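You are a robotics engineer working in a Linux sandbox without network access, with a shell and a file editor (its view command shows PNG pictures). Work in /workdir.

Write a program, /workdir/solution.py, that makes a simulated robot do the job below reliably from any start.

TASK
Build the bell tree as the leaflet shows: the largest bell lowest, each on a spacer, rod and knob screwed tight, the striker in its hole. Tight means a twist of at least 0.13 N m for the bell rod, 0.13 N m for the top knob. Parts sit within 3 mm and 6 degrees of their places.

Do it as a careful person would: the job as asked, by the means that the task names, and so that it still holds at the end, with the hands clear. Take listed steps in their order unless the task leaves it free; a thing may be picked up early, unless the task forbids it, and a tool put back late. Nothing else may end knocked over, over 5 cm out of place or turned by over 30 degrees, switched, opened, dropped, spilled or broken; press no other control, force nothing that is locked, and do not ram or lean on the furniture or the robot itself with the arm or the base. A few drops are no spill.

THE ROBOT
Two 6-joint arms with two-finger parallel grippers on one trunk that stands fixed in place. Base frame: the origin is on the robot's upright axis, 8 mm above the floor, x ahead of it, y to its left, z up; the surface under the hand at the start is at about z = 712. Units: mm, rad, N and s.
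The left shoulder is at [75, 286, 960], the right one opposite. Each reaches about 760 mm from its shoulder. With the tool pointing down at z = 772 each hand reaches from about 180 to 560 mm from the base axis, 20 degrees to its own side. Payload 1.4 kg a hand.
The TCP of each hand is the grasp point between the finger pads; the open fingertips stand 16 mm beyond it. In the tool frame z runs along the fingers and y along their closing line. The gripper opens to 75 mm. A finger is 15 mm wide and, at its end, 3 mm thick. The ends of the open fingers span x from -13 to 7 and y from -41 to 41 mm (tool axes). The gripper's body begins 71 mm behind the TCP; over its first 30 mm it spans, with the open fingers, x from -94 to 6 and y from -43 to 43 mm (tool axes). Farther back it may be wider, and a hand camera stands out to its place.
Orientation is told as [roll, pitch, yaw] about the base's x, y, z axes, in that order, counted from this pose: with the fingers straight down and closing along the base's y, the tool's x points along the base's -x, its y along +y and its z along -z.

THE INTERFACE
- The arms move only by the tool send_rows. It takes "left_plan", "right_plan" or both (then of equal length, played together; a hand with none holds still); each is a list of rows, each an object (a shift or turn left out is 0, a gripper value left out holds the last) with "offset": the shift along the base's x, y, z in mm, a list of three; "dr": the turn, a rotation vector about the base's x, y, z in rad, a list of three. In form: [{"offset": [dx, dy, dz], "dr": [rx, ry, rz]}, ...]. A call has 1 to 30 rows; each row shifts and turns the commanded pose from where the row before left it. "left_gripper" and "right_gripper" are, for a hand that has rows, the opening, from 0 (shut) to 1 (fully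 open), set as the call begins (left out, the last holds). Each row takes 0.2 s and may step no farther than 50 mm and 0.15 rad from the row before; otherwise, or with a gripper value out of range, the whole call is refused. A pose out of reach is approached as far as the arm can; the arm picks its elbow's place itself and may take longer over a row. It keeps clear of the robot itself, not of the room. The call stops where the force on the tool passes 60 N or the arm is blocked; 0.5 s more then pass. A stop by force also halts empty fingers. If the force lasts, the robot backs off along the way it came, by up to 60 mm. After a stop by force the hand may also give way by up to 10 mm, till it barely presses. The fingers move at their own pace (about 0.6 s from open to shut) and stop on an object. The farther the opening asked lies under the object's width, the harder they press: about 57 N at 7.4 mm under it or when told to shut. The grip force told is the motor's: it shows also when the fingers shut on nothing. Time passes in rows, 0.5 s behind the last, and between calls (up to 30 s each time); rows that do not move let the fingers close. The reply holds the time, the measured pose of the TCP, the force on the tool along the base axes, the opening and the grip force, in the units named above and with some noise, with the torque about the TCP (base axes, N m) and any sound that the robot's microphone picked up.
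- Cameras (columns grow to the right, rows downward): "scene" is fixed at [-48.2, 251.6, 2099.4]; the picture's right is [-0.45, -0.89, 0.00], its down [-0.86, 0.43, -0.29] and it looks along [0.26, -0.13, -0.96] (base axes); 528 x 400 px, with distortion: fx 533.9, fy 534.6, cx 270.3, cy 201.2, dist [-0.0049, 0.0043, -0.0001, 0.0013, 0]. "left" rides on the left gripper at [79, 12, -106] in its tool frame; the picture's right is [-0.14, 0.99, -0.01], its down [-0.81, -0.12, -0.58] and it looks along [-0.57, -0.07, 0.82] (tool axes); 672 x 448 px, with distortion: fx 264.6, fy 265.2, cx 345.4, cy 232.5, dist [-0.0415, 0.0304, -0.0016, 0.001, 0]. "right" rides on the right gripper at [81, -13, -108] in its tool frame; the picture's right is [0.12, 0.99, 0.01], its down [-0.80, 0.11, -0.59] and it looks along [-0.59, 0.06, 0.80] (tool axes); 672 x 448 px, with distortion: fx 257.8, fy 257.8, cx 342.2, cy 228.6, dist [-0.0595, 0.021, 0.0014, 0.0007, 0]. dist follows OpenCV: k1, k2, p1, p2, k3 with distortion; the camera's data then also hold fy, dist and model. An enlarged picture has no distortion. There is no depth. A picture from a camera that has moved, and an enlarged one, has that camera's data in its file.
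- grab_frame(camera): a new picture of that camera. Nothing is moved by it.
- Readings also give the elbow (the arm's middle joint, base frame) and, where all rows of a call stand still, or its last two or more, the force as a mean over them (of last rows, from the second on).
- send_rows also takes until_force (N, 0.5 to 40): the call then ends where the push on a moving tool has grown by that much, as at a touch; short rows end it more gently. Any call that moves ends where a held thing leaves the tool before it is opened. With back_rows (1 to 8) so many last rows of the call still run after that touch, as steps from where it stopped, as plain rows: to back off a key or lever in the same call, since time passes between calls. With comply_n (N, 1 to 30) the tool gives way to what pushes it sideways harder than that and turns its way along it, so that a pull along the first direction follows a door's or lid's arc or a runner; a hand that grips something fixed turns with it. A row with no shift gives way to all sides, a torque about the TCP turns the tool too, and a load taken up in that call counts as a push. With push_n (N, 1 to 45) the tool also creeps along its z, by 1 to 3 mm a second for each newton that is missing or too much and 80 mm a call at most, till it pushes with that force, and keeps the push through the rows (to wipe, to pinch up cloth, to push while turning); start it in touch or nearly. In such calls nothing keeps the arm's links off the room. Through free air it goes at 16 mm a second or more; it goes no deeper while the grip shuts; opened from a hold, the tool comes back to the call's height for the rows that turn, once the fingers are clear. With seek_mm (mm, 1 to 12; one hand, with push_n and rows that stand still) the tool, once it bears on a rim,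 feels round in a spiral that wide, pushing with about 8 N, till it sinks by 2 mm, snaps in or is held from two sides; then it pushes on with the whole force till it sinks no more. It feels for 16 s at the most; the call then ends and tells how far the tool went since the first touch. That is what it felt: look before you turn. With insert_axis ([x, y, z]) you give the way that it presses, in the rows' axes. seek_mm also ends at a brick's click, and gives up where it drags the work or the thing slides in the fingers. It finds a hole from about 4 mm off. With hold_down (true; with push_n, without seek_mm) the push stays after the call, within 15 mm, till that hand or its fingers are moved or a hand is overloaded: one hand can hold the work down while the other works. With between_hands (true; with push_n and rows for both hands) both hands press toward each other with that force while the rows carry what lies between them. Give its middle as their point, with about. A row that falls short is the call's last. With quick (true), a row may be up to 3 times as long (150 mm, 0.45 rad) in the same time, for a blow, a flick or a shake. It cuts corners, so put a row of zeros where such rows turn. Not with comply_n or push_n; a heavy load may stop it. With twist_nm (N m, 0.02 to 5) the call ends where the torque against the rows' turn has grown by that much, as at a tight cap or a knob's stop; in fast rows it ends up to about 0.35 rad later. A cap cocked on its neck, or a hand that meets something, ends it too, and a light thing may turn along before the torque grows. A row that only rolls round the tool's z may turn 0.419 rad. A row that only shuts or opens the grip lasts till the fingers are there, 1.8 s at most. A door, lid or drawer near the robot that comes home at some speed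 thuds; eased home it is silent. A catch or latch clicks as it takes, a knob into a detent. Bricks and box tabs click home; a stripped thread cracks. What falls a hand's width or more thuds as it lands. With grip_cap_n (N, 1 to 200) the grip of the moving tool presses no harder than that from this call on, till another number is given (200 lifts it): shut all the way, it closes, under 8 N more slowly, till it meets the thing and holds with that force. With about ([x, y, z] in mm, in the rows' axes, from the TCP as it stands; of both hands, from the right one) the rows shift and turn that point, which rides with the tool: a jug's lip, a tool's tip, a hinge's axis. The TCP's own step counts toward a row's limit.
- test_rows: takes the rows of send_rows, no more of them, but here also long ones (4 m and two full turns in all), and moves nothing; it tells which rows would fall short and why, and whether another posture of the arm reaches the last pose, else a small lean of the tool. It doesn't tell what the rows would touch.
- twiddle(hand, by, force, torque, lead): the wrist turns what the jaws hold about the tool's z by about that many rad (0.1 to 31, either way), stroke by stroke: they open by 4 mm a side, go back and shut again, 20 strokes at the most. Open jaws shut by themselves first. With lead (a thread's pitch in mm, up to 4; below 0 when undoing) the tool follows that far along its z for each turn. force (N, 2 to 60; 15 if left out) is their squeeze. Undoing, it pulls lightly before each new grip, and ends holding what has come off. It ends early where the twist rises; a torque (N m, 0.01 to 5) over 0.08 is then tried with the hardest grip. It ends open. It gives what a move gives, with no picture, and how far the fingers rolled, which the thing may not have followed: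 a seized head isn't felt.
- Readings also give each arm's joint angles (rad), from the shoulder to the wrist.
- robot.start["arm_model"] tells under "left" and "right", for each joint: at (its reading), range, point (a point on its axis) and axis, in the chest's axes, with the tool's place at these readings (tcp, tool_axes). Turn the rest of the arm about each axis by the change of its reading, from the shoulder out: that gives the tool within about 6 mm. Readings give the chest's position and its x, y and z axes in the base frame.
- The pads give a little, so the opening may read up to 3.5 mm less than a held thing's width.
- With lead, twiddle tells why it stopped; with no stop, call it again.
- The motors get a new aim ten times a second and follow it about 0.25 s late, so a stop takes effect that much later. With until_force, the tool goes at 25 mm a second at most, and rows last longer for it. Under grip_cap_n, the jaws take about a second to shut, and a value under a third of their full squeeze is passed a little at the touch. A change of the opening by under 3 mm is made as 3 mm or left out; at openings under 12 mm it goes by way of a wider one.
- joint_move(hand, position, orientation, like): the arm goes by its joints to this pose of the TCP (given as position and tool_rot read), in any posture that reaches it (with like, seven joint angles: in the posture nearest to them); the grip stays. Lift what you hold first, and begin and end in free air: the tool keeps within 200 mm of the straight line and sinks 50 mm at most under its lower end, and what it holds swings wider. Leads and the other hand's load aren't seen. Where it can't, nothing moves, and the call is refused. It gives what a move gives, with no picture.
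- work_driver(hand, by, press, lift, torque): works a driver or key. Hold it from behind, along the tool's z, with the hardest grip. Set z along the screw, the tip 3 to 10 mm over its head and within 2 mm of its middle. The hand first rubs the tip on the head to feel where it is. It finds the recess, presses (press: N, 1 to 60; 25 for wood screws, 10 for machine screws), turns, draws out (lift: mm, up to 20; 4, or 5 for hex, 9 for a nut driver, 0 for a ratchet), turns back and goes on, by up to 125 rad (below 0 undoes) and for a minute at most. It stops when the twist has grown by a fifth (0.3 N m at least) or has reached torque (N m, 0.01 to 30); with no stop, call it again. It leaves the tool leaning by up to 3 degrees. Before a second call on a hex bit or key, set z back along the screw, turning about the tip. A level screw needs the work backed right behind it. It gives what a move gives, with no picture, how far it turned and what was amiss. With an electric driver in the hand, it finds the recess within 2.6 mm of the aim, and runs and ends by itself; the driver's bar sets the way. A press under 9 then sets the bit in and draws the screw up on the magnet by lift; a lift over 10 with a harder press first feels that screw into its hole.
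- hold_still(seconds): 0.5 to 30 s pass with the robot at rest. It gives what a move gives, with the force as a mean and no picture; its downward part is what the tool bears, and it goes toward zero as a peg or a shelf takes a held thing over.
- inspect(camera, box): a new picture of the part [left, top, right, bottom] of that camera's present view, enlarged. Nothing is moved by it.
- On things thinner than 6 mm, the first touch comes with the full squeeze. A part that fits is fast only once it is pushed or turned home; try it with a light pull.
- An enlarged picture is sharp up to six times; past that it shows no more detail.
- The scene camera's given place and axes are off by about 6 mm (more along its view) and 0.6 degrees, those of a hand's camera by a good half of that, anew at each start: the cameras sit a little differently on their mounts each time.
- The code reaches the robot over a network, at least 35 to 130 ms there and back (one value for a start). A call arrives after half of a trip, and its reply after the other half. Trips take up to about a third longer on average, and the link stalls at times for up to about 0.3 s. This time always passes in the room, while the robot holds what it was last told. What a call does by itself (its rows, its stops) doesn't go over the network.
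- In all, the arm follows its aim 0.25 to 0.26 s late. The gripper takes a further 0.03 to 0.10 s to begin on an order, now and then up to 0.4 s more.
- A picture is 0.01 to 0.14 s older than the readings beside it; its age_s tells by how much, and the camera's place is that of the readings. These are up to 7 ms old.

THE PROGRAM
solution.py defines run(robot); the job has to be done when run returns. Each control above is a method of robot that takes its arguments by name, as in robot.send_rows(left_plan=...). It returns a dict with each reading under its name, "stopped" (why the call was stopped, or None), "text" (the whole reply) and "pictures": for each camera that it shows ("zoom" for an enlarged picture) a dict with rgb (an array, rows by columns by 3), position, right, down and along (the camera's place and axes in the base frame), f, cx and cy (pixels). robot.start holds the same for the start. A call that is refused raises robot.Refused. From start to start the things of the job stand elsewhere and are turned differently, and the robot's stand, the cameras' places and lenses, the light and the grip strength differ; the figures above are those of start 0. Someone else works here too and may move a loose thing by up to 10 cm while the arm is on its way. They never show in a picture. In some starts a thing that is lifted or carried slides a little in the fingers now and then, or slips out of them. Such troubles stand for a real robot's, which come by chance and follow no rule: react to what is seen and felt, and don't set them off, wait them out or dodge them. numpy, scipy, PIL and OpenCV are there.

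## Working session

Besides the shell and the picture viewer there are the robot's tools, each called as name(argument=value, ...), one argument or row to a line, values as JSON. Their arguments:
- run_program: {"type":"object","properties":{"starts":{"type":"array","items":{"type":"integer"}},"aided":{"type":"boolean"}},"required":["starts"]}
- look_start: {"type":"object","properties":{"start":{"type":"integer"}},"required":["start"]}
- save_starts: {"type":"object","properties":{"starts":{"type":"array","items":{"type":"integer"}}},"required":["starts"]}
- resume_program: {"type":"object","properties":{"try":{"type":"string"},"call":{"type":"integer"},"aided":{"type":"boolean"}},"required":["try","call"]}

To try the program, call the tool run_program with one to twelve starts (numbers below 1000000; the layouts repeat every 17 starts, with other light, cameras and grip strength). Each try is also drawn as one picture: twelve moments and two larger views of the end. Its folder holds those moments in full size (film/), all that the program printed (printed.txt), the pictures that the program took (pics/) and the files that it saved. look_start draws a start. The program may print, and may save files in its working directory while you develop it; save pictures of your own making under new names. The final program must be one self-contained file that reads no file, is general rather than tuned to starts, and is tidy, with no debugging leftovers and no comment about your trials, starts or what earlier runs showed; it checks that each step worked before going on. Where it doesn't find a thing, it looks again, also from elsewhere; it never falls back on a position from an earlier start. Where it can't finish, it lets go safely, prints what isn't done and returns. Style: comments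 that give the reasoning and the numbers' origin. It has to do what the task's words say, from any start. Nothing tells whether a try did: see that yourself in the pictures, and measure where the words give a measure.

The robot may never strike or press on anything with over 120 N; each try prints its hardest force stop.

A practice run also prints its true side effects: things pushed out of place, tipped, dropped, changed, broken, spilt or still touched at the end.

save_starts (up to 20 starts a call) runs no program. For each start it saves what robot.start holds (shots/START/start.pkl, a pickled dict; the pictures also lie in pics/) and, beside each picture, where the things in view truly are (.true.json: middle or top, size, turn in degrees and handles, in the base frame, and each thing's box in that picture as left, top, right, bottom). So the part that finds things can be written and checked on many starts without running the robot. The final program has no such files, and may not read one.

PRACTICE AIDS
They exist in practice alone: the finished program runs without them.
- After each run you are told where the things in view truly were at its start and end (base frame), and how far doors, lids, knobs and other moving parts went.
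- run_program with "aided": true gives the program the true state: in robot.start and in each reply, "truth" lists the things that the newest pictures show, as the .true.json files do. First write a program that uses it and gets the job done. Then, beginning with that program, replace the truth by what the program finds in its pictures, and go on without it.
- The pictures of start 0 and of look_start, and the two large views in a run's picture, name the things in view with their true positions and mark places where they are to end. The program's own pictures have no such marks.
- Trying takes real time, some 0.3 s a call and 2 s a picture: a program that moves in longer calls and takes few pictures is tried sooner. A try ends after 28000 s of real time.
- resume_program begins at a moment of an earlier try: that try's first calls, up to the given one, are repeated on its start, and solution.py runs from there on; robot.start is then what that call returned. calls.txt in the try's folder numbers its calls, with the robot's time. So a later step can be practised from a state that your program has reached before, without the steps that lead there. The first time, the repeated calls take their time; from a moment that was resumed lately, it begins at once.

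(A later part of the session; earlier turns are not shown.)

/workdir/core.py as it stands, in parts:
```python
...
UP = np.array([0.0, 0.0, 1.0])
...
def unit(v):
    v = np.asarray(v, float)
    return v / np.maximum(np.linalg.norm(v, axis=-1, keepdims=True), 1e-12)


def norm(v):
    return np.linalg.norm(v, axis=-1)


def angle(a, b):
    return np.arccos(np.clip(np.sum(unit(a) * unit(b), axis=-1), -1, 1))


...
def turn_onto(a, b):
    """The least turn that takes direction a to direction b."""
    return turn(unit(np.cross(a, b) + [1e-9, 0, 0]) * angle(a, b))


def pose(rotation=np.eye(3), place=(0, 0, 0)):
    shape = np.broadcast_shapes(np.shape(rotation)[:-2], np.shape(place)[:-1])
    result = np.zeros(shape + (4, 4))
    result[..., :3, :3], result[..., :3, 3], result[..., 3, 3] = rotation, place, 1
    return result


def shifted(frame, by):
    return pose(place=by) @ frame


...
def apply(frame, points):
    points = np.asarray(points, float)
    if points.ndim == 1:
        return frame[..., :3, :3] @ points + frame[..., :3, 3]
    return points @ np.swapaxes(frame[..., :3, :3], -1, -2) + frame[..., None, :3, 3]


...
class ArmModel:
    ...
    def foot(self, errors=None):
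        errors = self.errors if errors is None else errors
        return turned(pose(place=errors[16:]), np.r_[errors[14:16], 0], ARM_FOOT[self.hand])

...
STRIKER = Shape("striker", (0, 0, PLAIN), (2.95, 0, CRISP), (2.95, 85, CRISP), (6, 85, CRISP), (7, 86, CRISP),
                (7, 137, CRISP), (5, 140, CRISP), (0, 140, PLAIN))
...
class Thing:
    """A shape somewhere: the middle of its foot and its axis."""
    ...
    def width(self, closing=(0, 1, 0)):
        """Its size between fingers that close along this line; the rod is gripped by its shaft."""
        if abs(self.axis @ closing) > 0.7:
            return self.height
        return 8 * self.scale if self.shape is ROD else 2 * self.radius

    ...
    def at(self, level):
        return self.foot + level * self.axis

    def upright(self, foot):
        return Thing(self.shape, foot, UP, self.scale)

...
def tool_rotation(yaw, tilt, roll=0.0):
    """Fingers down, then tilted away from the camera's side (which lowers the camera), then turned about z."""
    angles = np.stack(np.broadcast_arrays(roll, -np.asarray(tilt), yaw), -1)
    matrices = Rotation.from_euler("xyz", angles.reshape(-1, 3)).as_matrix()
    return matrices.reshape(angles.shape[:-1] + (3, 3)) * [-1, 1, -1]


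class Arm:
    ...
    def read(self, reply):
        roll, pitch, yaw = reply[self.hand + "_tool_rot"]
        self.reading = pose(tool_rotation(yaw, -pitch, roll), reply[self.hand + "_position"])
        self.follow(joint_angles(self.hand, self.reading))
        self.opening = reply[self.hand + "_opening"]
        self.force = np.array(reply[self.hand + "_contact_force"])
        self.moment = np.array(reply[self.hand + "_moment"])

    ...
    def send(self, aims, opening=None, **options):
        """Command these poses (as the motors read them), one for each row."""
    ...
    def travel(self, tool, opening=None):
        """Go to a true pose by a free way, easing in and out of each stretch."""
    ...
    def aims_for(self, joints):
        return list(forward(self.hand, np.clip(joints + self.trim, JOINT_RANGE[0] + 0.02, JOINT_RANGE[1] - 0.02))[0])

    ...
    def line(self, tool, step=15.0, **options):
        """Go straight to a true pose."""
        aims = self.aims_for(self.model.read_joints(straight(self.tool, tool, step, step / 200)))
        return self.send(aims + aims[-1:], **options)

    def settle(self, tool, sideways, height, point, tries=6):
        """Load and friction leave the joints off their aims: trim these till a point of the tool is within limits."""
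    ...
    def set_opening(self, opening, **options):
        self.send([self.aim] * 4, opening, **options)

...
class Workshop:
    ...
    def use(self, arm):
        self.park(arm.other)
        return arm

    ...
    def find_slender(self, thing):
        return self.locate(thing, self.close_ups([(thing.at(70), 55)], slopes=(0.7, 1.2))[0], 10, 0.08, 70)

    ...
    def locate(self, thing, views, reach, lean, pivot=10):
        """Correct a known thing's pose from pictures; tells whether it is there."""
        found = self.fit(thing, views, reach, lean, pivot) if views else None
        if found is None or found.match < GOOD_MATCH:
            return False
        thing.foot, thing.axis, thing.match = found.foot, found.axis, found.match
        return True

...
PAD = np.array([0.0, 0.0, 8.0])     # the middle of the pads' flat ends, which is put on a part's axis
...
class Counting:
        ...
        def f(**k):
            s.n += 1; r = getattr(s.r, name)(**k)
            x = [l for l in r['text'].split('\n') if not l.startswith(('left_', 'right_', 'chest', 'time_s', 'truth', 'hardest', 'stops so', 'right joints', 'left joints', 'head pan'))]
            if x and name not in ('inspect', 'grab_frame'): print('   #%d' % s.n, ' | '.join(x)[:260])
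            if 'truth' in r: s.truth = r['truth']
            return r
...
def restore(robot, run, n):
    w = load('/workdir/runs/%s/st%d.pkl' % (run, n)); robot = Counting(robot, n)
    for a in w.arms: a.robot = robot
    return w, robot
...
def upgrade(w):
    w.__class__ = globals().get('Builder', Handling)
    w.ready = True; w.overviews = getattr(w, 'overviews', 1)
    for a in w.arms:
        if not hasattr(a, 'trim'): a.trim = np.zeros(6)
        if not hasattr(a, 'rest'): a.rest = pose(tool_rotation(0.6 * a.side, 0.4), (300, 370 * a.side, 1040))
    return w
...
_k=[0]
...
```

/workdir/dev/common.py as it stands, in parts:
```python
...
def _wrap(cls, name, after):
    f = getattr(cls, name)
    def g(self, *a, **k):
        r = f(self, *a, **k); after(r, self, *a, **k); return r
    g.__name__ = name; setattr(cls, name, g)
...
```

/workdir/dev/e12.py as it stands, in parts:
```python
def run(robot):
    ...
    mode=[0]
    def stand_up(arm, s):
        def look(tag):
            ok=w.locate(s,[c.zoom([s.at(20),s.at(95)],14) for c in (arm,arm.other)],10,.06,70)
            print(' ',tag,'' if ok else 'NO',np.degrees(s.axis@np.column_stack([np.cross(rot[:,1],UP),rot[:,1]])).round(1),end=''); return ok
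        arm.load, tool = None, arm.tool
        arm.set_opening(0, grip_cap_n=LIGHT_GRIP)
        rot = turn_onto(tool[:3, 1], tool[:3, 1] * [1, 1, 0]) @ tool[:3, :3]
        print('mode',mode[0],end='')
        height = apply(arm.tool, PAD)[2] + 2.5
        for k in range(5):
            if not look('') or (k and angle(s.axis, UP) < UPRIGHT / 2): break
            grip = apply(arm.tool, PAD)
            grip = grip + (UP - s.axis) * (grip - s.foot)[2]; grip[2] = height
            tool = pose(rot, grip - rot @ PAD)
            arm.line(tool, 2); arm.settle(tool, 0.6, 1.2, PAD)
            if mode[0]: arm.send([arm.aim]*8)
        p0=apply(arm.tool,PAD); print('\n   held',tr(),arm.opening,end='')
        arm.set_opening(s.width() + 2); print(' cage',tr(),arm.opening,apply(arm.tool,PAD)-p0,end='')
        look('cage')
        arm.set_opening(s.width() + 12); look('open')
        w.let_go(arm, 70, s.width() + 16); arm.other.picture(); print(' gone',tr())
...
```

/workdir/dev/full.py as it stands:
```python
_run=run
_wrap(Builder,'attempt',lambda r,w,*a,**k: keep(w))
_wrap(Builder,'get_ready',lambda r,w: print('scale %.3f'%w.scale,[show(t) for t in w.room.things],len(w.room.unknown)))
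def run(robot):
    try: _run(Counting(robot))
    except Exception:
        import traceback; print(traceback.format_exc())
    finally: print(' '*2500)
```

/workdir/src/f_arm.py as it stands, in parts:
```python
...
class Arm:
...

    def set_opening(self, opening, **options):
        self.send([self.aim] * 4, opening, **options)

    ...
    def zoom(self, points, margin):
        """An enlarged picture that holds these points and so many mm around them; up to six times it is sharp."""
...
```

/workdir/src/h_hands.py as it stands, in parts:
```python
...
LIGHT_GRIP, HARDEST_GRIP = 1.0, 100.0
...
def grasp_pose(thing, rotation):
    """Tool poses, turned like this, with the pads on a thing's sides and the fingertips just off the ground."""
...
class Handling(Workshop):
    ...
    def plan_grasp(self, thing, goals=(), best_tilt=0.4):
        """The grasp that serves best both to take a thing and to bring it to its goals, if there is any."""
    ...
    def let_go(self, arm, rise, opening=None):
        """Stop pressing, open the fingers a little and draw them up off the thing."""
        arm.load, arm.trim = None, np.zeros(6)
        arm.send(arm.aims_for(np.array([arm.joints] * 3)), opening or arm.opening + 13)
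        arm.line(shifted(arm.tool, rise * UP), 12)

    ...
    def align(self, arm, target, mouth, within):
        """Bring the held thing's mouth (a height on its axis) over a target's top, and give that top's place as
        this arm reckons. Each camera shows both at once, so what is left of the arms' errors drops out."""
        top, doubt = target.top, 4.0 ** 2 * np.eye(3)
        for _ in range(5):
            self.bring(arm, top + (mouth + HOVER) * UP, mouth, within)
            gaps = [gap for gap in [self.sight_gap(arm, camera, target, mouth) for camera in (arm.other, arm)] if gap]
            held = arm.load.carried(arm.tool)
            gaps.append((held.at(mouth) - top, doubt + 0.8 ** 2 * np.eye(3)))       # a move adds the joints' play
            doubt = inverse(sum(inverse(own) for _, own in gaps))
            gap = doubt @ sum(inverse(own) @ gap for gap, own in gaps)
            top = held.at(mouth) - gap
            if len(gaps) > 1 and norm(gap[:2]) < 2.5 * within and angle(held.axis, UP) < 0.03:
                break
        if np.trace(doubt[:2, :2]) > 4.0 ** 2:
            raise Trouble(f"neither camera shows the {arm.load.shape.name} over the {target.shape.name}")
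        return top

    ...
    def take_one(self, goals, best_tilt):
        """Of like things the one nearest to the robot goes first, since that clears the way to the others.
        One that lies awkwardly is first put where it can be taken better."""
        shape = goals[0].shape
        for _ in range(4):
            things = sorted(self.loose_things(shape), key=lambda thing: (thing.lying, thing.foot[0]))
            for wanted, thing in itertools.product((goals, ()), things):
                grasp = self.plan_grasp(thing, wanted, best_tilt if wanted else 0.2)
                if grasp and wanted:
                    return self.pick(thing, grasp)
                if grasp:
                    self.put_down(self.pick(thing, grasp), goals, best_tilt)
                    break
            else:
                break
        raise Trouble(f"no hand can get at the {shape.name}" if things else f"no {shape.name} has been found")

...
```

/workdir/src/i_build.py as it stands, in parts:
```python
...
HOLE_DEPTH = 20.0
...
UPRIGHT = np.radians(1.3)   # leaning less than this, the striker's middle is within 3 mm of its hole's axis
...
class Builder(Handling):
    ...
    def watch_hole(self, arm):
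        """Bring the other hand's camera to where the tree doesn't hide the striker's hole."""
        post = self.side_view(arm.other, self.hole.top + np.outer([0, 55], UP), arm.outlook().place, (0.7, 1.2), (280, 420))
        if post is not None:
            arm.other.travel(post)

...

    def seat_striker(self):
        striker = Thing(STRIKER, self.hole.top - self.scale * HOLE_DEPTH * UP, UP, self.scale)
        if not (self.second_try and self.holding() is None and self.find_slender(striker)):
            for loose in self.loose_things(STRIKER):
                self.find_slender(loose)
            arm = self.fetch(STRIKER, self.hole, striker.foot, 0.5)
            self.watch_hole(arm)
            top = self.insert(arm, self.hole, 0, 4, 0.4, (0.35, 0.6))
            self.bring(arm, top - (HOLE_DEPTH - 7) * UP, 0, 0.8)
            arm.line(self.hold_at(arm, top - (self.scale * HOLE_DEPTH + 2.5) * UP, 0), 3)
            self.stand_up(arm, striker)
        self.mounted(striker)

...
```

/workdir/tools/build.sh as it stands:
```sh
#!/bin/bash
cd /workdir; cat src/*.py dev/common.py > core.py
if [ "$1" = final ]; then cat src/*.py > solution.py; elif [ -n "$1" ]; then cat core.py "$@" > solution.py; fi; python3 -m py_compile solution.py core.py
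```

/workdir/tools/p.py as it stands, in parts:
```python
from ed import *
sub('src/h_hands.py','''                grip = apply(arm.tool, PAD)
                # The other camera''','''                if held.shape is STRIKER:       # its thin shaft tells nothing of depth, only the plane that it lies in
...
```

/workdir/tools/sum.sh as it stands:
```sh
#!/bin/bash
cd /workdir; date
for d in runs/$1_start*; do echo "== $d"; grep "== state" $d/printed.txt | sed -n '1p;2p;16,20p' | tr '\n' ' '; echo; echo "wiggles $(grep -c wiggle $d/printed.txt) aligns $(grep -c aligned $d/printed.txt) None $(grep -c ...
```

```bash
cd /workdir && cat > dev/e13.py <<'E'
def run(robot):
    w,robot=restore(robot,'043_start110',150); upgrade(w); _k[0]=-1
    rng=np.random.default_rng(1); arm=w.use(w.arms[1])
    base=pose(tool_rotation(.7,.45),w.hole.top+90*UP); arm.travel(base,13); arm.set_opening(13,grip_cap_n=1)
    for trial in range(12):
        tool=shifted(base,6*rng.normal(size=3)); arm.set_opening(13); arm.line(tool,2); arm.settle(tool,.6,1.2,PAD)
        out=[]
        def step(tag,f):
            p=apply(arm.tool,PAD); f(); out.append('%s %.1f'%(tag,norm(apply(arm.tool,PAD)-p)))
        lead=apply(arm.aim,PAD)-apply(arm.reading,PAD)
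        if trial%2: arm.trim=np.zeros(6); step('relax',lambda: arm.send(arm.aims_for(np.array([arm.joints]*3))))
        for k in range(3): step('still',lambda: arm.send([arm.aim]*4))
        step('open',lambda: arm.set_opening(16)); step('still',lambda: arm.send([arm.aim]*4)); step('open',lambda: arm.set_opening(26))
        for k in range(2): step('hold',lambda: arm.read(robot.hold_still(seconds=1)))
        print(lead.round(1),*out,(apply(arm.aim,PAD)-apply(arm.reading,PAD)).round(1))
    print(' '*2500)
E
tools/build.sh dev/e13.py
```

```text
(no output)
```

resume_program(
  try="043_start110",
  call=150,
)

```text
start 110: the program ran to its end; ended at 549 s after 169 calls; force stops 0; side effects: none; picture: runs/046_start110/film.png
truly, at the start (base frame, mm): wooden spacer middle [410.0, -236.0, 738.0], turned 10.0 degrees; red banded bell middle [441.0, 351.0, 737.0], turned -91.0 degrees; wooden spacer middle [561.0, -127.0, 738.0], turned 161.0 degrees; orange banded bell middle [273.0, 175.0, 737.0], turned 12.0 degrees; wooden spacer middle [583.0, -233.0, 724.0], turned 143.0 degrees; yellow banded bell middle [570.0, 504.0, 731.0], turned 94.0 degrees; wooden spacer middle [295.0, -164.0, 738.0], turned 58.0 degrees; green banded bell middle [283.0, 305.0, 737.0], turned 133.0 degrees; wooden spacer middle [398.0, -193.0, 738.0], turned -82.0 degrees; teal banded bell middle [599.0, 177.0, 723.0], turned 1.0 degrees; wooden spacer middle [317.0, -75.0, 738.0], turned 25.0 degrees; blue banded bell middle [415.0, 484.0, 737.0], turned -44.0 degrees; wooden spacer middle [533.0, -54.0, 738.0], turned -41.0 degrees; purple banded bell middle [622.0, 107.0, 723.0], turned 163.0 degrees; bell striker middle [521.0, -233.0, 797.0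], turned -91.0 degrees; bell rod middle [521.0, -103.0, 827.0], turned 120.0 degrees
truly, at the end (base frame, mm): red banded bell middle [441.0, 351.0, 737.0], turned -91.0 degrees; wooden spacer middle [561.0, -127.0, 738.0], turned 161.0 degrees; orange banded bell middle [273.0, 175.0, 737.0], turned 12.0 degrees; wooden spacer middle [583.0, -233.0, 724.0], turned 143.0 degrees; yellow banded bell middle [570.0, 504.0, 731.0], turned 94.0 degrees; wooden spacer middle [295.0, -164.0, 738.0], turned 58.0 degrees; green banded bell middle [283.0, 305.0, 737.0], turned 133.0 degrees; teal banded bell middle [599.0, 177.0, 723.0], turned 1.0 degrees; wooden spacer middle [317.0, -75.0, 738.0], turned 25.0 degrees; blue banded bell middle [415.0, 484.0, 737.0], turned -44.0 degrees; wooden spacer middle [533.0, -54.0, 738.0], turned -41.0 degrees; purple banded bell middle [622.0, 107.0, 723.0], turned 163.0 degrees; bell striker middle [521.0, -233.0, 797.0], turned -91.0 degrees; bell rod middle [521.0, -103.0, 827.0], turned 120.0 degrees; top knob middle [353.0, 5.0, 739.0], turned 43.0 degrees; bell tree base middle [465.0, 55.0, 745.0], turned -91.0 degrees
```

```bash
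cd /workdir; grep -v "^ *$" runs/046*/printed.txt | grep -v "^   #" | cut -c1-260
```

```text
[ 0.1 -0.  -1.7] still 0.0 still 0.0 still 0.0 open 0.8 still 0.0 open 1.3 hold 0.0 hold 0.0 [-1.  -0.7 -0.6]
[ 1.4 -1.7 -3.1] relax 1.8 still 0.2 still 0.0 still 0.0 open 0.0 still 0.0 open 0.1 hold 0.0 hold 0.0 [ 1.3 -0.4  1.3]
[ 1.  -0.9 -0.8] still 0.0 still 0.0 still 0.0 open 1.3 still 0.0 open 0.6 hold 0.1 hold 0.0 [ 0.3 -1.9 -1.1]
[ 1.  -0.4 -0.6] relax 0.4 still 0.0 still 0.0 still 0.0 open 0.0 still 0.0 open 0.1 hold 0.0 hold 0.0 [0.2 0.2 0.4]
[0.9 0.3 3.4] still 0.0 still 0.0 still 0.0 open 0.1 still 0.0 open 0.9 hold 0.0 hold 0.0 [0.6 0.1 2.9]
[ 1.1 -2.1 -1.4] relax 0.2 still 0.0 still 0.0 still 0.0 open 1.2 still 0.0 open 0.0 hold 0.1 hold 0.0 [ 0.5 -0.1  0.9]
[0.2 0.4 3. ] still 0.0 still 0.0 still 0.0 open 0.4 still 0.0 open 0.1 hold 0.0 hold 0.0 [0.5 0.4 3. ]
[ 0.3 -1.   3.2] relax 0.6 still 0.1 still 0.0 still 0.0 open 0.1 still 0.0 open 0.0 hold 0.0 hold 0.0 [ 0.3 -0.9  0.4]
[ 3.  -2.7  3.6] still 0.0 still 0.0 still 0.0 open 2.8 still 0.0 open 0.9 hold 0.0 hold 0.0 [ 1.8 -3.5  1.7]
[ 0.2 -0.7 -2.4] relax 1.0 still 0.0 still 0.0 still 0.0 open 0.9 still 0.0 open 0.1 hold 0.0 hold 0.0 [-0.1 -1.  -1.5]
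[-0.   0.7  1.7] still 0.0 still 0.0 still 0.0 open 0.1 still 0.0 open 1.2 hold 0.0 hold 0.0 [ 0.2 -0.1  2. ]
[ 0.6 -1.1  1.3] relax 0.6 still 0.0 still 0.0 still 0.0 open 1.0 still 0.0 open 0.1 hold 0.0 hold 0.0 [-0.2 -1.2 -1.4]
```

```bash
cd /workdir && python3 - <<'E'
p='src/i_build.py'; s=open(p).read()
a=s.index("    def stand_up("); b=s.index("    def seat_striker(")
s=s[:a]+'''    def leans(self, arm, striker, limit):
        views = [camera.zoom([striker.at(20), striker.at(95)], 14) for camera in (arm, arm.other)]
        return self.locate(striker, views, 10, 0.06, 70) and angle(striker.axis, UP) > limit

    def hang_upright(self, arm, striker, rotation):
        """Held lightly, the striker turns between the pads while the hand is shifted till both cameras see it upright.
        It is lifted a little, since a foot that is pressed down would kick it over when the pads come off."""
        arm.send([arm.aim] * 10, 0, grip_cap_n=LIGHT_GRIP)
        height = apply(arm.tool, PAD)[2] + 2.5
        for limit in (0, *[UPRIGHT / 2] * 4):
            if not self.leans(arm, striker, limit):
                break
            grip = apply(arm.tool, PAD) + (UP - striker.axis) * (height - striker.foot[2])
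            tool = pose(rotation, [*grip[:2], height] - rotation @ PAD)
            arm.line(tool, 2)
            arm.settle(tool, 0.6, 1.2, PAD)

    def stand_up(self, arm, striker):
        """The hole lets the striker lean by up to 7 degrees, so it is stood on its flat end. Opening the fingers
        jolts the hand and may tip it, so they open only a little at first, and it is looked at before they leave."""
        arm.load, closing = None, arm.tool[:3, 1]
        rotation = turn_onto(closing, closing * [1, 1, 0]) @ arm.tool[:3, :3]
        for _ in range(6):
            self.hang_upright(arm, striker, rotation)
            arm.relax()
            for spare in (2, 14):
                arm.set_opening(striker.width() + spare)
            if not self.leans(arm, striker, UPRIGHT):
                break
            arm.line(grasp_pose(striker, rotation), 3)
        self.let_go(arm, 70, striker.width() + 18)

'''+s[b:]
open(p,'w').write(s)
p='src/h_hands.py'; s=open(p).read()
s=s.replace('''        """Stop pressing, open the fingers a little and draw them up off the thing."""
        arm.load, arm.trim = None, np.zeros(6)
        arm.send(arm.aims_for(np.array([arm.joints] * 3)), opening or arm.opening + 13)
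''','''        """Open the fingers a little and draw them up off the thing."""
        arm.load = None
        arm.relax(opening or arm.opening + 13)
''')
open(p,'w').write(s)
p='src/f_arm.py'; s=open(p).read()
s=s.replace('''    def set_opening(self''','''    def relax(self, opening=None):
        """Stop pressing: the joints' aims are set to where they are."""
        self.trim = np.zeros(6)
        self.send(self.aims_for(np.array([self.joints] * 3)), opening)

    def set_opening(self''')
open(p,'w').write(s)
open('dev/common.py','a').write("_wrap(Builder,'leans',lambda r,w,arm,s,l: print(' %s%.1f'%('=' if l==UPRIGHT else '',np.degrees(angle(s.axis,UP))),end=''))\n")
open('dev/e12.py','w').write('''def run(robot):
    w,robot=restore(robot,'043_start110',150); upgrade(w); _k[0]=-1
    def tr(): return [(t.get('centre'),t.get('tilt')) for t in robot.truth if 'striker' in t['name']][:1]
    rng=np.random.default_rng(1)
    try:
        w.seat_striker(); s=w.tree[-1]
        for trial in range(8):
            w.find_slender(s); print(tr())
            if angle(s.axis,UP)<.04:
                g=w.plan_grasp(s); arm=w.grip(s,g,LIGHT_GRIP); arm.line(shifted(arm.tool,7*unit([*rng.normal(size=2),0])),2); w.let_go(arm,70,30); w.find_slender(s)
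            g=w.plan_grasp(s); w.watch_hole(w.grip(s,g,LIGHT_GRIP)); w.stand_up(g.arm,s)
    except Exception:
        import traceback; print(traceback.format_exc())
    print(' '*2500)
''')
E
tools/build.sh dev/e12.py
```

```text
(no output)
```

resume_program(
  try="043_start110",
  call=150,
  aided=true,
)

```text
start 110: the program ran to its end; ended at 1733 s after 1090 calls; force stops 0; side effects: none; picture: runs/047_start110/film.png
truly, at the start (base frame, mm): wooden spacer middle [410.0, -236.0, 738.0], turned 10.0 degrees; red banded bell middle [441.0, 351.0, 737.0], turned -91.0 degrees; wooden spacer middle [561.0, -127.0, 738.0], turned 161.0 degrees; orange banded bell middle [273.0, 175.0, 737.0], turned 12.0 degrees; wooden spacer middle [583.0, -233.0, 724.0], turned 143.0 degrees; yellow banded bell middle [570.0, 504.0, 731.0], turned 94.0 degrees; wooden spacer middle [295.0, -164.0, 738.0], turned 58.0 degrees; green banded bell middle [283.0, 305.0, 737.0], turned 133.0 degrees; wooden spacer middle [398.0, -193.0, 738.0], turned -82.0 degrees; teal banded bell middle [599.0, 177.0, 723.0], turned 1.0 degrees; wooden spacer middle [317.0, -75.0, 738.0], turned 25.0 degrees; blue banded bell middle [415.0, 484.0, 737.0], turned -44.0 degrees; wooden spacer middle [533.0, -54.0, 738.0], turned -41.0 degrees; purple banded bell middle [622.0, 107.0, 723.0], turned 163.0 degrees; bell striker middle [521.0, -233.0, 797.0], turned -91.0 degrees; bell rod middle [521.0, -103.0, 827.0], turned 120.0 degrees
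truly, at the end (base frame, mm): wooden spacer middle [410.0, -236.0, 738.0], turned 10.0 degrees; red banded bell middle [441.0, 351.0, 737.0], turned -91.0 degrees; wooden spacer middle [561.0, -127.0, 738.0], turned 161.0 degrees; orange banded bell middle [272.0, 175.0, 737.0], turned 12.0 degrees; wooden spacer middle [583.0, -233.0, 724.0], turned 143.0 degrees; yellow banded bell middle [571.0, 505.0, 731.0], turned 95.0 degrees; wooden spacer middle [295.0, -164.0, 738.0], turned 58.0 degrees; green banded bell middle [283.0, 305.0, 737.0], turned 133.0 degrees; wooden spacer middle [398.0, -193.0, 738.0], turned -82.0 degrees; teal banded bell middle [599.0, 177.0, 723.0], turned 1.0 degrees; wooden spacer middle [317.0, -75.0, 738.0], turned 25.0 degrees; blue banded bell middle [415.0, 484.0, 737.0], turned -44.0 degrees; wooden spacer middle [533.0, -54.0, 738.0], turned -41.0 degrees; purple banded bell middle [622.0, 107.0, 723.0], turned 163.0 degrees; bell striker middle [464.0, -9.0, 801.0], turned -67.0 degrees; bell rod middle [521.0, -103.0, 827.0], turned 120.0 degrees
```

```bash
cd /workdir; grep -v "^ *$" runs/047*/printed.txt | grep -v "striker True\|grip strike" | tail -n +5 | cut -c1-260
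```

```text
   wiggle 0.6 [-2.96 -1.37 -3.33]
   in [-2.96 -1.37 -5.33]
 2.2 0.3 =1.7 1.7 0.4 =4.8 5.7 0.5 =4.9 2.7 0.8 0.3 =1.6 1.6 0.4 =4.5 4.3 0.1 =6.0#287 stood strike 0.89 [457.4, -6.6, 733.3] 6.0 f-1
[([459.0, -13.0, 800.0], 6)]
 5.7 1.1 0.6 =5.9 6.0 1.2 0.6 =6.0 5.7 0.1 =1.4 2.0 0.4 =0.2#385 stood strike 0.84 [455.6, -7.8, 733.5] 0.2 f-1
[([463.0, -9.0, 801.0], 0)]
 2.6 0.9 0.8 0.8 0.7 =6.3 5.5 0.3 =4.2 3.5 0.9 0.3 =6.0 2.8 0.1 =5.8 5.5 0.5 =5.9 6.1 0.6 =5.9#548 stood strike 0.85 [454.9, -8.6, 733.3] 5.9 f-1
[([468.0, -4.0, 800.0], 6)]
 5.2 1.0 0.4 =6.0 5.7 0.9 0.5 =6.2 0.9 0.9 0.6 =2.2 2.3 0.3 =4.3 5.0 1.0 0.8 0.4 =4.3 4.1 0.7 0.3 =0.1#702 stood strike 0.83 [456.1, -8.0, 732.5] 0.1 f-1
[([463.0, -9.0, 801.0], 0)]
 4.2 1.3 0.4 =3.5 4.0 0.2 =5.7 5.8 1.1 0.2 =5.6 5.7 0.9 1.0 0.3 =5.7 4.7 0.1 =5.6 5.5 1.1 0.5 =0.4#866 stood strike 0.89 [456.4, -8.2, 732.8] 0.4 f-1
[([463.0, -9.0, 801.0], 0)]
 5.5 0.5 =1.6 1.0 0.7 0.3 =3.5 1.0 0.7 0.3 =6.2 5.7 3.8 3.8 =3.8#980 stood strike 0.58 [459.3, -4.3, 737.2] 3.8 f-1
#985 striker False strike 0.58 [459.3, -4.3, 737.2] 3.8 f-1
[([468.0, -5.0, 800.0], 6)]
 5.9 1.6 0.3 =6.0 5.5 0.3 =5.5 5.8 0.5 =2.5 2.5 0.2 =1.4 1.4 0.7 0.7 0.2 =1.2#1103 stood strike 0.85 [456.4, -8.7, 733.3] 1.2 f-1
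[([462.0, -9.0, 801.0], 1)]
 2.2 0.9 0.9 0.4 =0.0#1160 stood strike 0.79 [456.2, -7.8, 733.3] 0.0 f-1
[([463.0, -9.0, 801.0], 0)]
 6.1 1.4 0.5 =6.0 5.1 0.5 =2.1 2.1 0.3 =0.3#1240 stood strike 0.85 [456.7, -9.1, 732.7] 0.3 f-1
```

```bash
cd /workdir && python3 - <<'E'
p='src/i_build.py'; s=open(p).read()
s=s.replace('''            arm.relax()
            for spare in (2, 14):
                arm.set_opening(striker.width() + spare)
''','''            arm.send([arm.aim] * 10, striker.width() + 2)
            arm.send([arm.aim] * 10, striker.width() + 12)
''')
s=s.replace('''        for _ in range(5):
            if not self.find_slender(striker) or norm(striker.at(self.scale * HOLE_DEPTH) - self.hole.top) > 5:
''','''        for _ in range(4):
            striker.foot, striker.axis = self.hole_floor(), UP
            if not self.find_slender(striker) or norm(striker.foot - self.hole_floor()) > 8:
''')
s=s.replace('''    def seat_striker(self):
        striker = Thing(STRIKER, self.hole.top - self.scale * HOLE_DEPTH * UP, UP, self.scale)
''','''    def hole_floor(self):
        return self.hole.top - self.scale * HOLE_DEPTH * UP

    def seat_striker(self):
        striker = Thing(STRIKER, self.hole_floor(), UP, self.scale)
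''')
open(p,'w').write(s)
p='src/h_hands.py'; s=open(p).read()
s=s.replace('''        """Open the fingers a little and draw them up off the thing."""
        arm.load = None
        arm.relax(opening or arm.opening + 13)
''','''        """Stop pressing, open the fingers a little and draw them up off the thing."""
        arm.load, arm.trim = None, np.zeros(6)
        arm.send(arm.aims_for(np.array([arm.joints] * 3)), opening or arm.opening + 13)
''')
open(p,'w').write(s)
p='src/f_arm.py'; s=open(p).read()
a=s.index("    def relax("); b=s.index("    def set_opening(")
s=s[:a]+s[b:]
open(p,'w').write(s)
E
tools/build.sh dev/full.py
```

```text
(no output)
```

run_program(
  starts=[113,114,115,116,117,118],
)

```text
start 113: the program ran to its end; ended at 1672 s after 763 calls; force stops 0; side effects: none; picture: runs/048_start113/film.png
truly, at the start (base frame, mm): wooden spacer middle [241.0, -190.0, 721.0], turned -48.0 degrees; red banded bell middle [250.0, 246.0, 734.0], turned 72.0 degrees; wooden spacer middle [271.0, -60.0, 734.0], turned 38.0 degrees; orange banded bell middle [330.0, 113.0, 734.0], turned -121.0 degrees; wooden spacer middle [476.0, -317.0, 734.0], turned -46.0 degrees; yellow banded bell middle [576.0, 284.0, 721.0], turned 152.0 degrees; wooden spacer middle [295.0, -201.0, 734.0], turned -62.0 degrees; green banded bell middle [323.0, 265.0, 734.0], turned -88.0 degrees; wooden spacer middle [444.0, -141.0, 734.0], turned -155.0 degrees; teal banded bell middle [411.0, 138.0, 734.0], turned 91.0 degrees; wooden spacer middle [340.0, -166.0, 734.0], turned -1.0 degrees; blue banded bell middle [292.0, 439.0, 721.0], turned -159.0 degrees; wooden spacer middle [268.0, -297.0, 734.0], turned -168.0 degrees; purple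 banded bell middle [489.0, 289.0, 734.0], turned -88.0 degrees; bell striker middle [510.0, -248.0, 790.0], turned -88.0 degrees; bell rod middle [513.0, -144.0, 818.0], turned -51.0 degrees
truly, at the end (base frame, mm): wooden spacer middle [443.0, 28.0, 777.0], turned 82.0 degrees; red banded bell middle [442.0, 29.0, 781.0], turned -17.0 degrees; wooden spacer middle [442.0, 29.0, 799.0], turned 18.0 degrees; orange banded bell middle [442.0, 29.0, 803.0], turned -114.0 degrees; wooden spacer middle [443.0, 29.0, 909.0], turned 1.0 degrees; yellow banded bell middle [443.0, 29.0, 825.0], turned 122.0 degrees; wooden spacer middle [442.0, 29.0, 843.0], turned -74.0 degrees; green banded bell middle [443.0, 29.0, 847.0], turned -81.0 degrees; wooden spacer middle [443.0, 29.0, 887.0], turned -133.0 degrees; teal banded bell middle [443.0, 29.0, 869.0], turned 107.0 degrees; wooden spacer middle [442.0, 29.0, 865.0], turned 22.0 degrees; blue banded bell middle [443.0, 30.0, 891.0], turned 88.0 degrees; wooden spacer middle [442.0, 29.0, 821.0], turned -169.0 degrees; purple banded bell middle [443.0, 30.0, 914.0], turned -117.0 degrees; bell striker middle [445.0, -40.0, 793.0], turned -2.0 degrees; bell rod middle [443.0, 29.0, 840.0], turned -44.0 degrees

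start 114: the program ran to its end; ended at 1740 s after 854 calls; force stops 0; side effects: none; picture: runs/048_start114/film.png
truly, at the start (base frame, mm): wooden spacer middle [448.0, -247.0, 741.0], turned -27.0 degrees; red banded bell middle [364.0, 378.0, 741.0], turned -83.0 degrees; wooden spacer middle [384.0, -35.0, 741.0], turned -108.0 degrees; orange banded bell middle [262.0, 177.0, 741.0], turned -122.0 degrees; wooden spacer middle [343.0, -125.0, 741.0], turned 112.0 degrees; yellow banded bell middle [357.0, 537.0, 728.0], turned 155.0 degrees; wooden spacer middle [340.0, -40.0, 741.0], turned -157.0 degrees; green banded bell middle [192.0, 284.0, 737.0], turned -38.0 degrees; wooden spacer middle [309.0, -228.0, 741.0], turned 53.0 degrees; teal banded bell middle [499.0, 185.0, 741.0], turned 2.0 degrees; wooden spacer middle [253.0, -40.0, 741.0], turned 15.0 degrees; blue banded bell middle [316.0, 458.0, 741.0], turned -83.0 degrees; wooden spacer middle [505.0, -93.0, 741.0], turned -17.0 degrees; purple banded bell middle [464.0, 221.0, 741.0], turned -103.0 degrees; bell striker middle [515.0, -171.0, 798.0], turned -83.0 degrees; bell rod middle [481.0, -28.0, 828.0], turned -129.0 degrees
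truly, at the end (base frame, mm): wooden spacer middle [424.0, 107.0, 899.0], turned 18.0 degrees; red banded bell middle [424.0, 108.0, 789.0], turned -135.0 degrees; wooden spacer middle [424.0, 107.0, 876.0], turned -102.0 degrees; orange banded bell middle [423.0, 108.0, 812.0], turned -62.0 degrees; wooden spacer middle [423.0, 107.0, 853.0], turned 125.0 degrees; yellow banded bell middle [423.0, 107.0, 835.0], turned 56.0 degrees; wooden spacer middle [423.0, 107.0, 831.0], turned -158.0 degrees; green banded bell middle [423.0, 107.0, 858.0], turned -55.0 degrees; teal banded bell middle [424.0, 108.0, 880.0], turned -8.0 degrees; wooden spacer middle [424.0, 108.0, 785.0], turned -8.0 degrees; blue banded bell middle [424.0, 107.0, 903.0], turned -145.0 degrees; wooden spacer middle [424.0, 107.0, 921.0], turned 4.0 degrees; purple banded bell middle [424.0, 107.0, 926.0], turned -73.0 degrees; bell striker middle [430.0, 37.0, 802.0], turned -9.0 degrees; bell rod middle [424.0, 108.0, 851.0], turned 146.0 degrees; top knob middle [424.0, 108.0, 947.0], turned 33.0 degrees

start 115: the program ran to its end; ended at 1742 s after 886 calls; force stops 0; side effects: none; picture: runs/048_start115/film.png
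truly, at the start (base frame, mm): wooden spacer middle [458.0, -358.0, 748.0], turned -11.0 degrees; red banded bell middle [448.0, 248.0, 747.0], turned -92.0 degrees; wooden spacer middle [266.0, -353.0, 748.0], turned -98.0 degrees; orange banded bell middle [271.0, -32.0, 747.0], turned 124.0 degrees; wooden spacer middle [304.0, -185.0, 748.0], turned -86.0 degrees; yellow banded bell middle [528.0, 390.0, 743.0], turned -13.0 degrees; wooden spacer middle [336.0, -134.0, 748.0], turned 132.0 degrees; green banded bell middle [414.0, 401.0, 741.0], turned -154.0 degrees; wooden spacer middle [301.0, -104.0, 748.0], turned -93.0 degrees; teal banded bell middle [584.0, -56.0, 742.0], turned -157.0 degrees; wooden spacer middle [539.0, -247.0, 748.0], turned -145.0 degrees; blue banded bell middle [386.0, 73.0, 747.0], turned -127.0 degrees; wooden spacer middle [488.0, -257.0, 748.0], turned 67.0 degrees; purple banded bell middle [631.0, 275.0, 734.0], turned -132.0 degrees; bell striker middle [517.0, -329.0, 806.0], turned -92.0 degrees; bell rod middle [496.0, -217.0, 836.0], turned 78.0 degrees
truly, at the end (base frame, mm): red banded bell middle [467.0, -33.0, 797.0], turned -121.0 degrees; orange banded bell middle [467.0, -33.0, 820.0], turned 111.0 degrees; yellow banded bell middle [467.0, -33.0, 843.0], turned -90.0 degrees; green banded bell middle [467.0, -33.0, 866.0], turned 138.0 degrees; teal banded bell middle [466.0, -33.0, 889.0], turned -133.0 degrees; blue banded bell middle [467.0, -33.0, 912.0], turned -135.0 degrees; purple banded bell middle [467.0, -33.0, 936.0], turned -169.0 degrees; bell striker middle [465.0, -107.0, 810.0], turned -21.0 degrees; bell rod middle [467.0, -34.0, 859.0], turned 115.0 degrees; top knob middle [467.0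, -34.0, 957.0], turned 118.0 degrees

start 116: the program ran to its end; ended at 1737 s after 833 calls; force stops 0; side effects: none; picture: runs/048_start116/film.png
truly, at the start (base frame, mm): wooden spacer middle [446.0, -93.0, 745.0], turned 33.0 degrees; red banded bell middle [432.0, 400.0, 745.0], turned -92.0 degrees; wooden spacer middle [343.0, -13.0, 745.0], turned 76.0 degrees; orange banded bell middle [257.0, 272.0, 745.0], turned -38.0 degrees; wooden spacer middle [403.0, -97.0, 745.0], turned -62.0 degrees; yellow banded bell middle [333.0, 154.0, 745.0], turned -93.0 degrees; wooden spacer middle [343.0, -252.0, 745.0], turned 126.0 degrees; green banded bell middle [537.0, 150.0, 745.0], turned -16.0 degrees; wooden spacer middle [260.0, -46.0, 745.0], turned -33.0 degrees; teal banded bell middle [609.0, 368.0, 731.0], turned -80.0 degrees; wooden spacer middle [515.0, -213.0, 745.0], turned 171.0 degrees; blue banded bell middle [361.0, 551.0, 739.0], turned -173.0 degrees; wooden spacer middle [295.0, -204.0, 745.0], turned 114.0 degrees; purple banded bell middle [593.0, 483.0, 731.0], turned -70.0 degrees; bell striker middle [497.0, -174.0, 803.0], turned -92.0 degrees; bell rod middle [509.0, -67.0, 833.0], turned -74.0 degrees
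truly, at the end (base frame, mm): wooden spacer middle [450.0, 119.0, 905.0], turned 55.0 degrees; red banded bell middle [449.0, 119.0, 794.0], turned -128.0 degrees; wooden spacer middle [450.0, 119.0, 836.0], turned 76.0 degrees; orange banded bell middle [449.0, 119.0, 817.0], turned 30.0 degrees; wooden spacer middle [449.0, 119.0, 882.0], turned -40.0 degrees; yellow banded bell middle [449.0, 120.0, 840.0], turned -78.0 degrees; wooden spacer middle [449.0, 120.0, 859.0], turned 149.0 degrees; green banded bell middle [450.0, 119.0, 863.0], turned -24.0 degrees; wooden spacer middle [449.0, 119.0, 790.0], turned -69.0 degrees; teal banded bell middle [449.0, 118.0, 886.0], turned -110.0 degrees; wooden spacer middle [450.0, 119.0, 928.0], turned 118.0 degrees; blue banded bell middle [450.0, 119.0, 909.0], turned 121.0 degrees; wooden spacer middle [449.0, 119.0, 813.0], turned 99.0 degrees; purple banded bell middle [450.0, 119.0, 933.0], turned -115.0 degrees; bell striker middle [446.0, 46.0, 807.0], turned -29.0 degrees; bell rod middle [449.0, 119.0, 857.0], turned 102.0 degrees

start 117: the program ran to its end; ended at 1620 s after 800 calls; force stops 0; side effects: none; picture: runs/048_start117/film.png
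truly, at the start (base frame, mm): wooden spacer middle [291.0, -331.0, 748.0], turned -13.0 degrees; red banded bell middle [332.0, 93.0, 748.0], turned -131.0 degrees; wooden spacer middle [385.0, -344.0, 748.0], turned 170.0 degrees; orange banded bell middle [384.0, 448.0, 745.0], turned 119.0 degrees; wooden spacer middle [561.0, -46.0, 748.0], turned 22.0 degrees; yellow banded bell middle [568.0, 107.0, 748.0], turned 54.0 degrees; wooden spacer middle [576.0, -345.0, 748.0], turned -23.0 degrees; green banded bell middle [285.0, 214.0, 748.0], turned -92.0 degrees; wooden spacer middle [441.0, -323.0, 748.0], turned -107.0 degrees; teal banded bell middle [552.0, 454.0, 744.0], turned 172.0 degrees; wooden spacer middle [513.0, -359.0, 748.0], turned 148.0 degrees; blue banded bell middle [395.0, 392.0, 748.0], turned -88.0 degrees; wooden spacer middle [587.0, -147.0, 748.0], turned 178.0 degrees; purple banded bell middle [609.0, 24.0, 734.0], turned -85.0 degrees; bell striker middle [546.0, -274.0, 807.0], turned -88.0 degrees; bell rod middle [531.0, -161.0, 838.0], turned 118.0 degrees
truly, at the end (base frame, mm): wooden spacer middle [477.0, 21.0, 794.0], turned -16.0 degrees; red banded bell middle [477.0, 20.0, 798.0], turned -133.0 degrees; wooden spacer middle [477.0, 21.0, 817.0], turned -143.0 degrees; orange banded bell middle [476.0, 21.0, 822.0], turned 32.0 degrees; wooden spacer middle [476.0, 21.0, 888.0], turned 21.0 degrees; yellow banded bell middle [477.0, 21.0, 845.0], turned 33.0 degrees; wooden spacer middle [476.0, 21.0, 911.0], turned 7.0 degrees; green banded bell middle [476.0, 21.0, 869.0], turned -84.0 degrees; wooden spacer middle [476.0, 21.0, 841.0], turned -79.0 degrees; teal banded bell middle [476.0, 20.0, 892.0], turned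 78.0 degrees; wooden spacer middle [476.0, 20.0, 864.0], turned -172.0 degrees; blue banded bell middle [476.0, 20.0, 916.0], turned -151.0 degrees; wooden spacer middle [476.0, 21.0, 935.0], turned 161.0 degrees; purple banded bell middle [476.0, 20.0, 939.0], turned 160.0 degrees; bell striker middle [477.0, -54.0, 811.0], turned 1.0 degrees; bell rod middle [476.0, 21.0, 861.0], turned 62.0 degrees

start 118: the program ran to its end; ended at 1886 s after 910 calls; force stops 0; side effects: none; picture: runs/048_start118/film.png
truly, at the start (base frame, mm): wooden spacer middle [433.0, -230.0, 743.0], turned 120.0 degrees; red banded bell middle [392.0, 539.0, 729.0], turned 29.0 degrees; wooden spacer middle [314.0, -168.0, 743.0], turned 166.0 degrees; orange banded bell middle [332.0, 35.0, 743.0], turned -180.0 degrees; wooden spacer middle [239.0, -200.0, 743.0], turned 98.0 degrees; yellow banded bell middle [605.0, 336.0, 729.0], turned 43.0 degrees; wooden spacer middle [361.0, -262.0, 743.0], turned 78.0 degrees; green banded bell middle [536.0, 52.0, 743.0], turned -8.0 degrees; wooden spacer middle [500.0, -229.0, 743.0], turned -103.0 degrees; teal banded bell middle [266.0, 68.0, 743.0], turned 124.0 degrees; wooden spacer middle [414.0, -160.0, 743.0], turned -148.0 degrees; blue banded bell middle [234.0, 236.0, 736.0], turned 104.0 degrees; wooden spacer middle [271.0, -73.0, 743.0], turned 179.0 degrees; purple banded bell middle [562.0, 125.0, 729.0], turned 26.0 degrees; bell striker middle [475.0, -192.0, 800.0], turned -94.0 degrees; bell rod middle [481.0, -86.0, 829.0], turned 59.0 degrees
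truly, at the end (base frame, mm): wooden spacer middle [438.0, 96.0, 899.0], turned 123.0 degrees; red banded bell middle [437.0, 96.0, 791.0], turned -53.0 degrees; wooden spacer middle [438.0, 96.0, 832.0], turned 158.0 degrees; orange banded bell middle [437.0, 96.0, 814.0], turned -164.0 degrees; yellow banded bell middle [438.0, 96.0, 836.0], turned 13.0 degrees; wooden spacer middle [438.0, 96.0, 854.0], turned 114.0 degrees; green banded bell middle [438.0, 97.0, 859.0], turned 29.0 degrees; wooden spacer middle [438.0, 96.0, 922.0], turned -138.0 degrees; teal banded bell middle [438.0, 96.0, 881.0], turned 158.0 degrees; wooden spacer middle [438.0, 96.0, 877.0], turned -107.0 degrees; blue banded bell middle [438.0, 96.0, 904.0], turned 3.0 degrees; wooden spacer middle [437.0, 97.0, 809.0], turned 162.0 degrees; purple banded bell middle [438.0, 96.0, 926.0], turned 12.0 degrees; bell striker middle [431.0, 25.0, 804.0], turned -25.0 degrees; bell rod middle [438.0, 96.0, 852.0], turned -179.0 degrees; top knob middle [438.0, 96.0, 948.0], turned 135.0 degrees
```

```bash
cd /workdir && tools/sum.sh 048
```

```text
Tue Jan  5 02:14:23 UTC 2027
== runs/048_start113
== state 152 t 310 == state 247 t 759 == state 604 t 1479 == state 687 t 2274 == state 762 t 2508 
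wiggles 2 aligns 17 None 0
10: 0.01/1.2 -0.00 0.02 0.03 0.01 0.01 0.06 0.01 0.03 0.03 0.01 0.06 0.01 -0.00 0.05 -> False
11: 0.04/1.2 0.03 0.05 0.12 0.17 0.12 0.16 0.24 0.03/0.2 0.63 0.06/0.2 -> True
51:  look False yellow 0.88 [557.1, 310.8, 714.1] 0.4 f55
125: 0.40/1.2 -0.00/0.2 -> True
128:#693 striker True strike 0.69 [518.5, -223.3, 728.0] 4.6 f134
135: 1.7 0.7 0.7 0.2 =0.6#757 stood strike 0.72 [444.1, -20.8, 730.5] 0.6 f149
136:#762 striker True strike 0.68 [444.0, -21.3, 731.7] 0.1 f150
138:The bell tree is built: rod and knob are tight, and the striker stands in its hole.
== runs/048_start114
== state 153 t 355 == state 223 t 653 == state 659 t 1518 == state 729 t 2260 == state 853 t 2906 
wiggles 2 aligns 17 None 0
9: -0.00/1.2 0.03 0.03 0.02 -0.01 0.02 -0.06 -0.03 0.00 -0.00 0.04 -0.05 -0.02 0.00 -0.01 -0.02 -> False
10: 0.42/1.2 0.00/0.2 -> True
76:#451 put green  0.00 [337.1, 320.2, 736.5] 0.0
137: 0.08/1.2 0.02 0.03 0.05 0.03 0.02 0.03 0.02 0.01 0.02 0.01 0.04 0.03 0.03 0.02 0.06 0.48 0.01/0.2 -> True
140:#734 striker True strike 0.78 [518.8, -160.5, 735.0] 5.1 f174
148: 0.8 0.9 0.3 =4.7 4.2 0.5 =4.5 4.3 0.6 =5.2 4.9 0.6 =0.2#848 stood strike 0.78 [434.9, 42.3, 737.7] 0.2 f201
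149:#853 striker True strike 0.76 [433.5, 41.9, 738.9] 0.6 f202
151:The bell tree is built: rod and knob are tight, and the striker stands in its hole.
== runs/048_start115
== state 151 t 378 == state 228 t 713 == state 650 t 1473 == state 800 t 2369 == state 885 t 2627 
wiggles 3 aligns 17 None 0
10: 0.10/1.2 0.00 0.06 -0.01 0.10 -0.00 -0.01 0.00 0.02 0.08 0.02 0.06 0.02 0.05 0.03 0.18 0.01/0.2 -> True
11: 0.12/0.9 0.17/1.3 0.24/1.3 -0.00/0.2 -> True
130:  look False knob 0.79 [322.3, 66.3, 734.3] 0.4 f165
131:Trying again: the knob is no longer where it was.
132:   seated False 0.17 [-0.16  3.27 -0.27] 2.8 f166
138: 0.08/0.8 0.04 -0.01 0.10 0.04 0.05 0.05 0.01 0.00 0.01 0.05 0.00 0.05 0.04 0.02 -0.01 -0.03 0.07 0.03 0.02 0.02 0.51 0.01/0.2 -> True
141:#806 striker True strike 0.77 [532.2, -320.5, 735.3] 4.7 f174
149: 1.7 0.3 =4.9 5.1 0.4 =0.4#880 stood strike 0.75 [479.0, -103.7, 738.1] 0.4 f194
150:#885 striker True strike 0.75 [478.6, -102.6, 738.4] 0.3 f195
152:The bell tree is built: rod and knob are tight, and the striker stands in its hole.
== runs/048_start116
== state 147 t 324 == state 236 t 716 == state 581 t 1430 == state 642 t 2513 == state 831 t 3738 
wiggles 2 aligns 17 None 0
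9: 0.11/1.2 -0.00 0.02 0.04 0.00 0.02 0.02 -0.00 0.04 0.08 0.06 0.00 0.03 0.04 -0.02 0.02 -> False
10: -0.01/1.2 0.14 0.20 0.23 0.03/0.2 0.22 0.28 0.03/0.2 -> True
126: 0.02/1.2 0.04 0.02 0.04 0.00 0.03 0.02 0.01 -0.00 0.02 0.01 0.04 -0.02 0.02 0.01 0.01 0.20 0.24 0.01/0.2 -> True
129:#647 striker True strike 0.73 [488.0, -168.3, 738.5] 4.7 f147
136: 1.0 0.6 =4.6 4.8 0.9 0.2 =1.9 2.4 0.8 0.3 =5.4 5.1 0.7 0.2 =3.7 4.4 0.6 =4.7 4.6 0.4 =4.5#793 stood strike 0.70 [436.0, 50.1, 743.2] 4.5 f178
137:#798 striker True strike 0.72 [436.3, 52.6, 741.9] 4.1 f179
139: 4.6 0.7 0.3 =0.1#826 stood strike 0.83 [435.9, 52.4, 743.6] 0.1 f185
140:#831 striker True strike 0.75 [436.7, 52.7, 741.6] 0.1 f186
142:The bell tree is built: rod and knob are tight, and the striker stands in its hole.
== runs/048_start117
== state 157 t 364 == state 250 t 736 == state 680 t 1510 == state 742 t 2004 == state 799 t 2182 
wiggles 4 aligns 18 None 0
15: 0.03/1.2 0.06 -0.05 0.01 0.02 -0.01 0.03 0.01 -0.01 -0.01 0.03 -0.02 -0.02 0.29 -0.01/0.2 -> True
16: 0.45/0.9 0.05/0.2 -> True
135: 0.02/0.8 0.03 0.04 0.01 -0.01 0.05 0.00 0.02 0.03 0.08 -0.02 0.03 0.01 0.01 -0.01 0.03 0.04 0.02 0.47 0.01/0.2 -> True
138:#747 striker True strike 0.77 [536.9, -289.1, 737.7] 4.7 f176
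145: 1.1 0.5 =0.1#794 stood strike 0.79 [475.9, -69.0, 742.5] 0.1 f189
146:#799 striker True strike 0.73 [475.8, -69.2, 742.2] 0.2 f190
148:The bell tree is built: rod and knob are tight, and the striker stands in its hole.
== runs/048_start118
== state 152 t 349 == state 233 t 653 == state 760 t 1748 == state 821 t 2690 == state 909 t 3149 
wiggles 7 aligns 17 None 0
10: -0.04/1.2 -0.01 -0.01 0.05 -0.02 -0.01 0.04 0.01 0.05 0.07 0.03 -0.00 0.03 0.08 0.19 0.01/0.2 -> True
11: 0.21/1.2 0.36 -0.02/0.2 -> True
24:  look False red be 0.82 [382.5, 542.3, 725.8] 0.1 f27
32:   #285 right hand out of reach, approached as far as the arm can: row 27 (row 27: the arm would meet the robot's body; short by 3.0 mm and 0.017 rad)
33:   #286 right hand out of reach, approached as far as the arm can: row 2 (row 2: the arm would meet the robot's body; short by 5.0 mm and 0.017 rad)
34:   #287 right hand out of reach, approached as far as the arm can: row 2 (row 2: the arm would meet the robot's body; short by 5.0 mm and 0.017 rad)
35:   #288 right hand out of reach, approached as far as the arm can: row 2 (row 2: the arm would meet the robot's body; short by 5.0 mm and 0.017 rad)
36:Trying again: the right arm stopped: right hand out of reach, approached as far as the arm can: row 2 (row 2: the arm would meet the robot's body; short by 5.0 mm and 0.017 rad).
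37:   seated False 0.11 [-5.44  0.53  0.93] 2.8 f33
39:   #359 right hand out of reach, approached as far as the arm can: row 26 (row 26: the arm would meet the robot's body; short by 4.0 mm and 0.017 rad)
40:   #360 right hand out of reach, approached as far as the arm can: row 2 (row 2: the arm would meet the robot's body; short by 4.0 mm and 0.017 rad)
41:   #361 right hand out of reach, approached as far as the arm can: row 2 (row 2: the arm would meet the robot's body; short by 3.0 mm and 0.017 rad)
42:   #362 right hand out of reach, approached as far as the arm can: row 2 (row 2: the arm would meet the robot's body; short by 4.0 mm and 0.017 rad)
43:Trying again: the right arm stopped: right hand out of reach, approached as far as the arm can: row 2 (row 2: the arm would meet the robot's body; short by 4.0 mm and 0.017 rad).
44:   seated False 0.09 [ 8.28  3.49 -2.59] 1.7 f34
73:  look False yellow 0.85 [597.1, 338.9, 725.4] 0.4 f69
148: 0.03/1.2 0.02 0.07 0.02 0.03 0.03 0.04 0.02 0.04 0.03 0.04 0.02 0.02 0.03 0.62 -0.01/0.2 -> True
151:#826 striker True strike 0.74 [465.2, -189.5, 736.3] 4.9 f161
162: 0.7 1.2 0.3 =0.4#904 stood strike 0.75 [425.1, 25.5, 739.8] 0.4 f183
163:#909 striker True strike 0.63 [423.5, 26.5, 740.4] 0.4 f184
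165:The bell tree is built: rod and knob are tight, and the striker stands in its hole.
```

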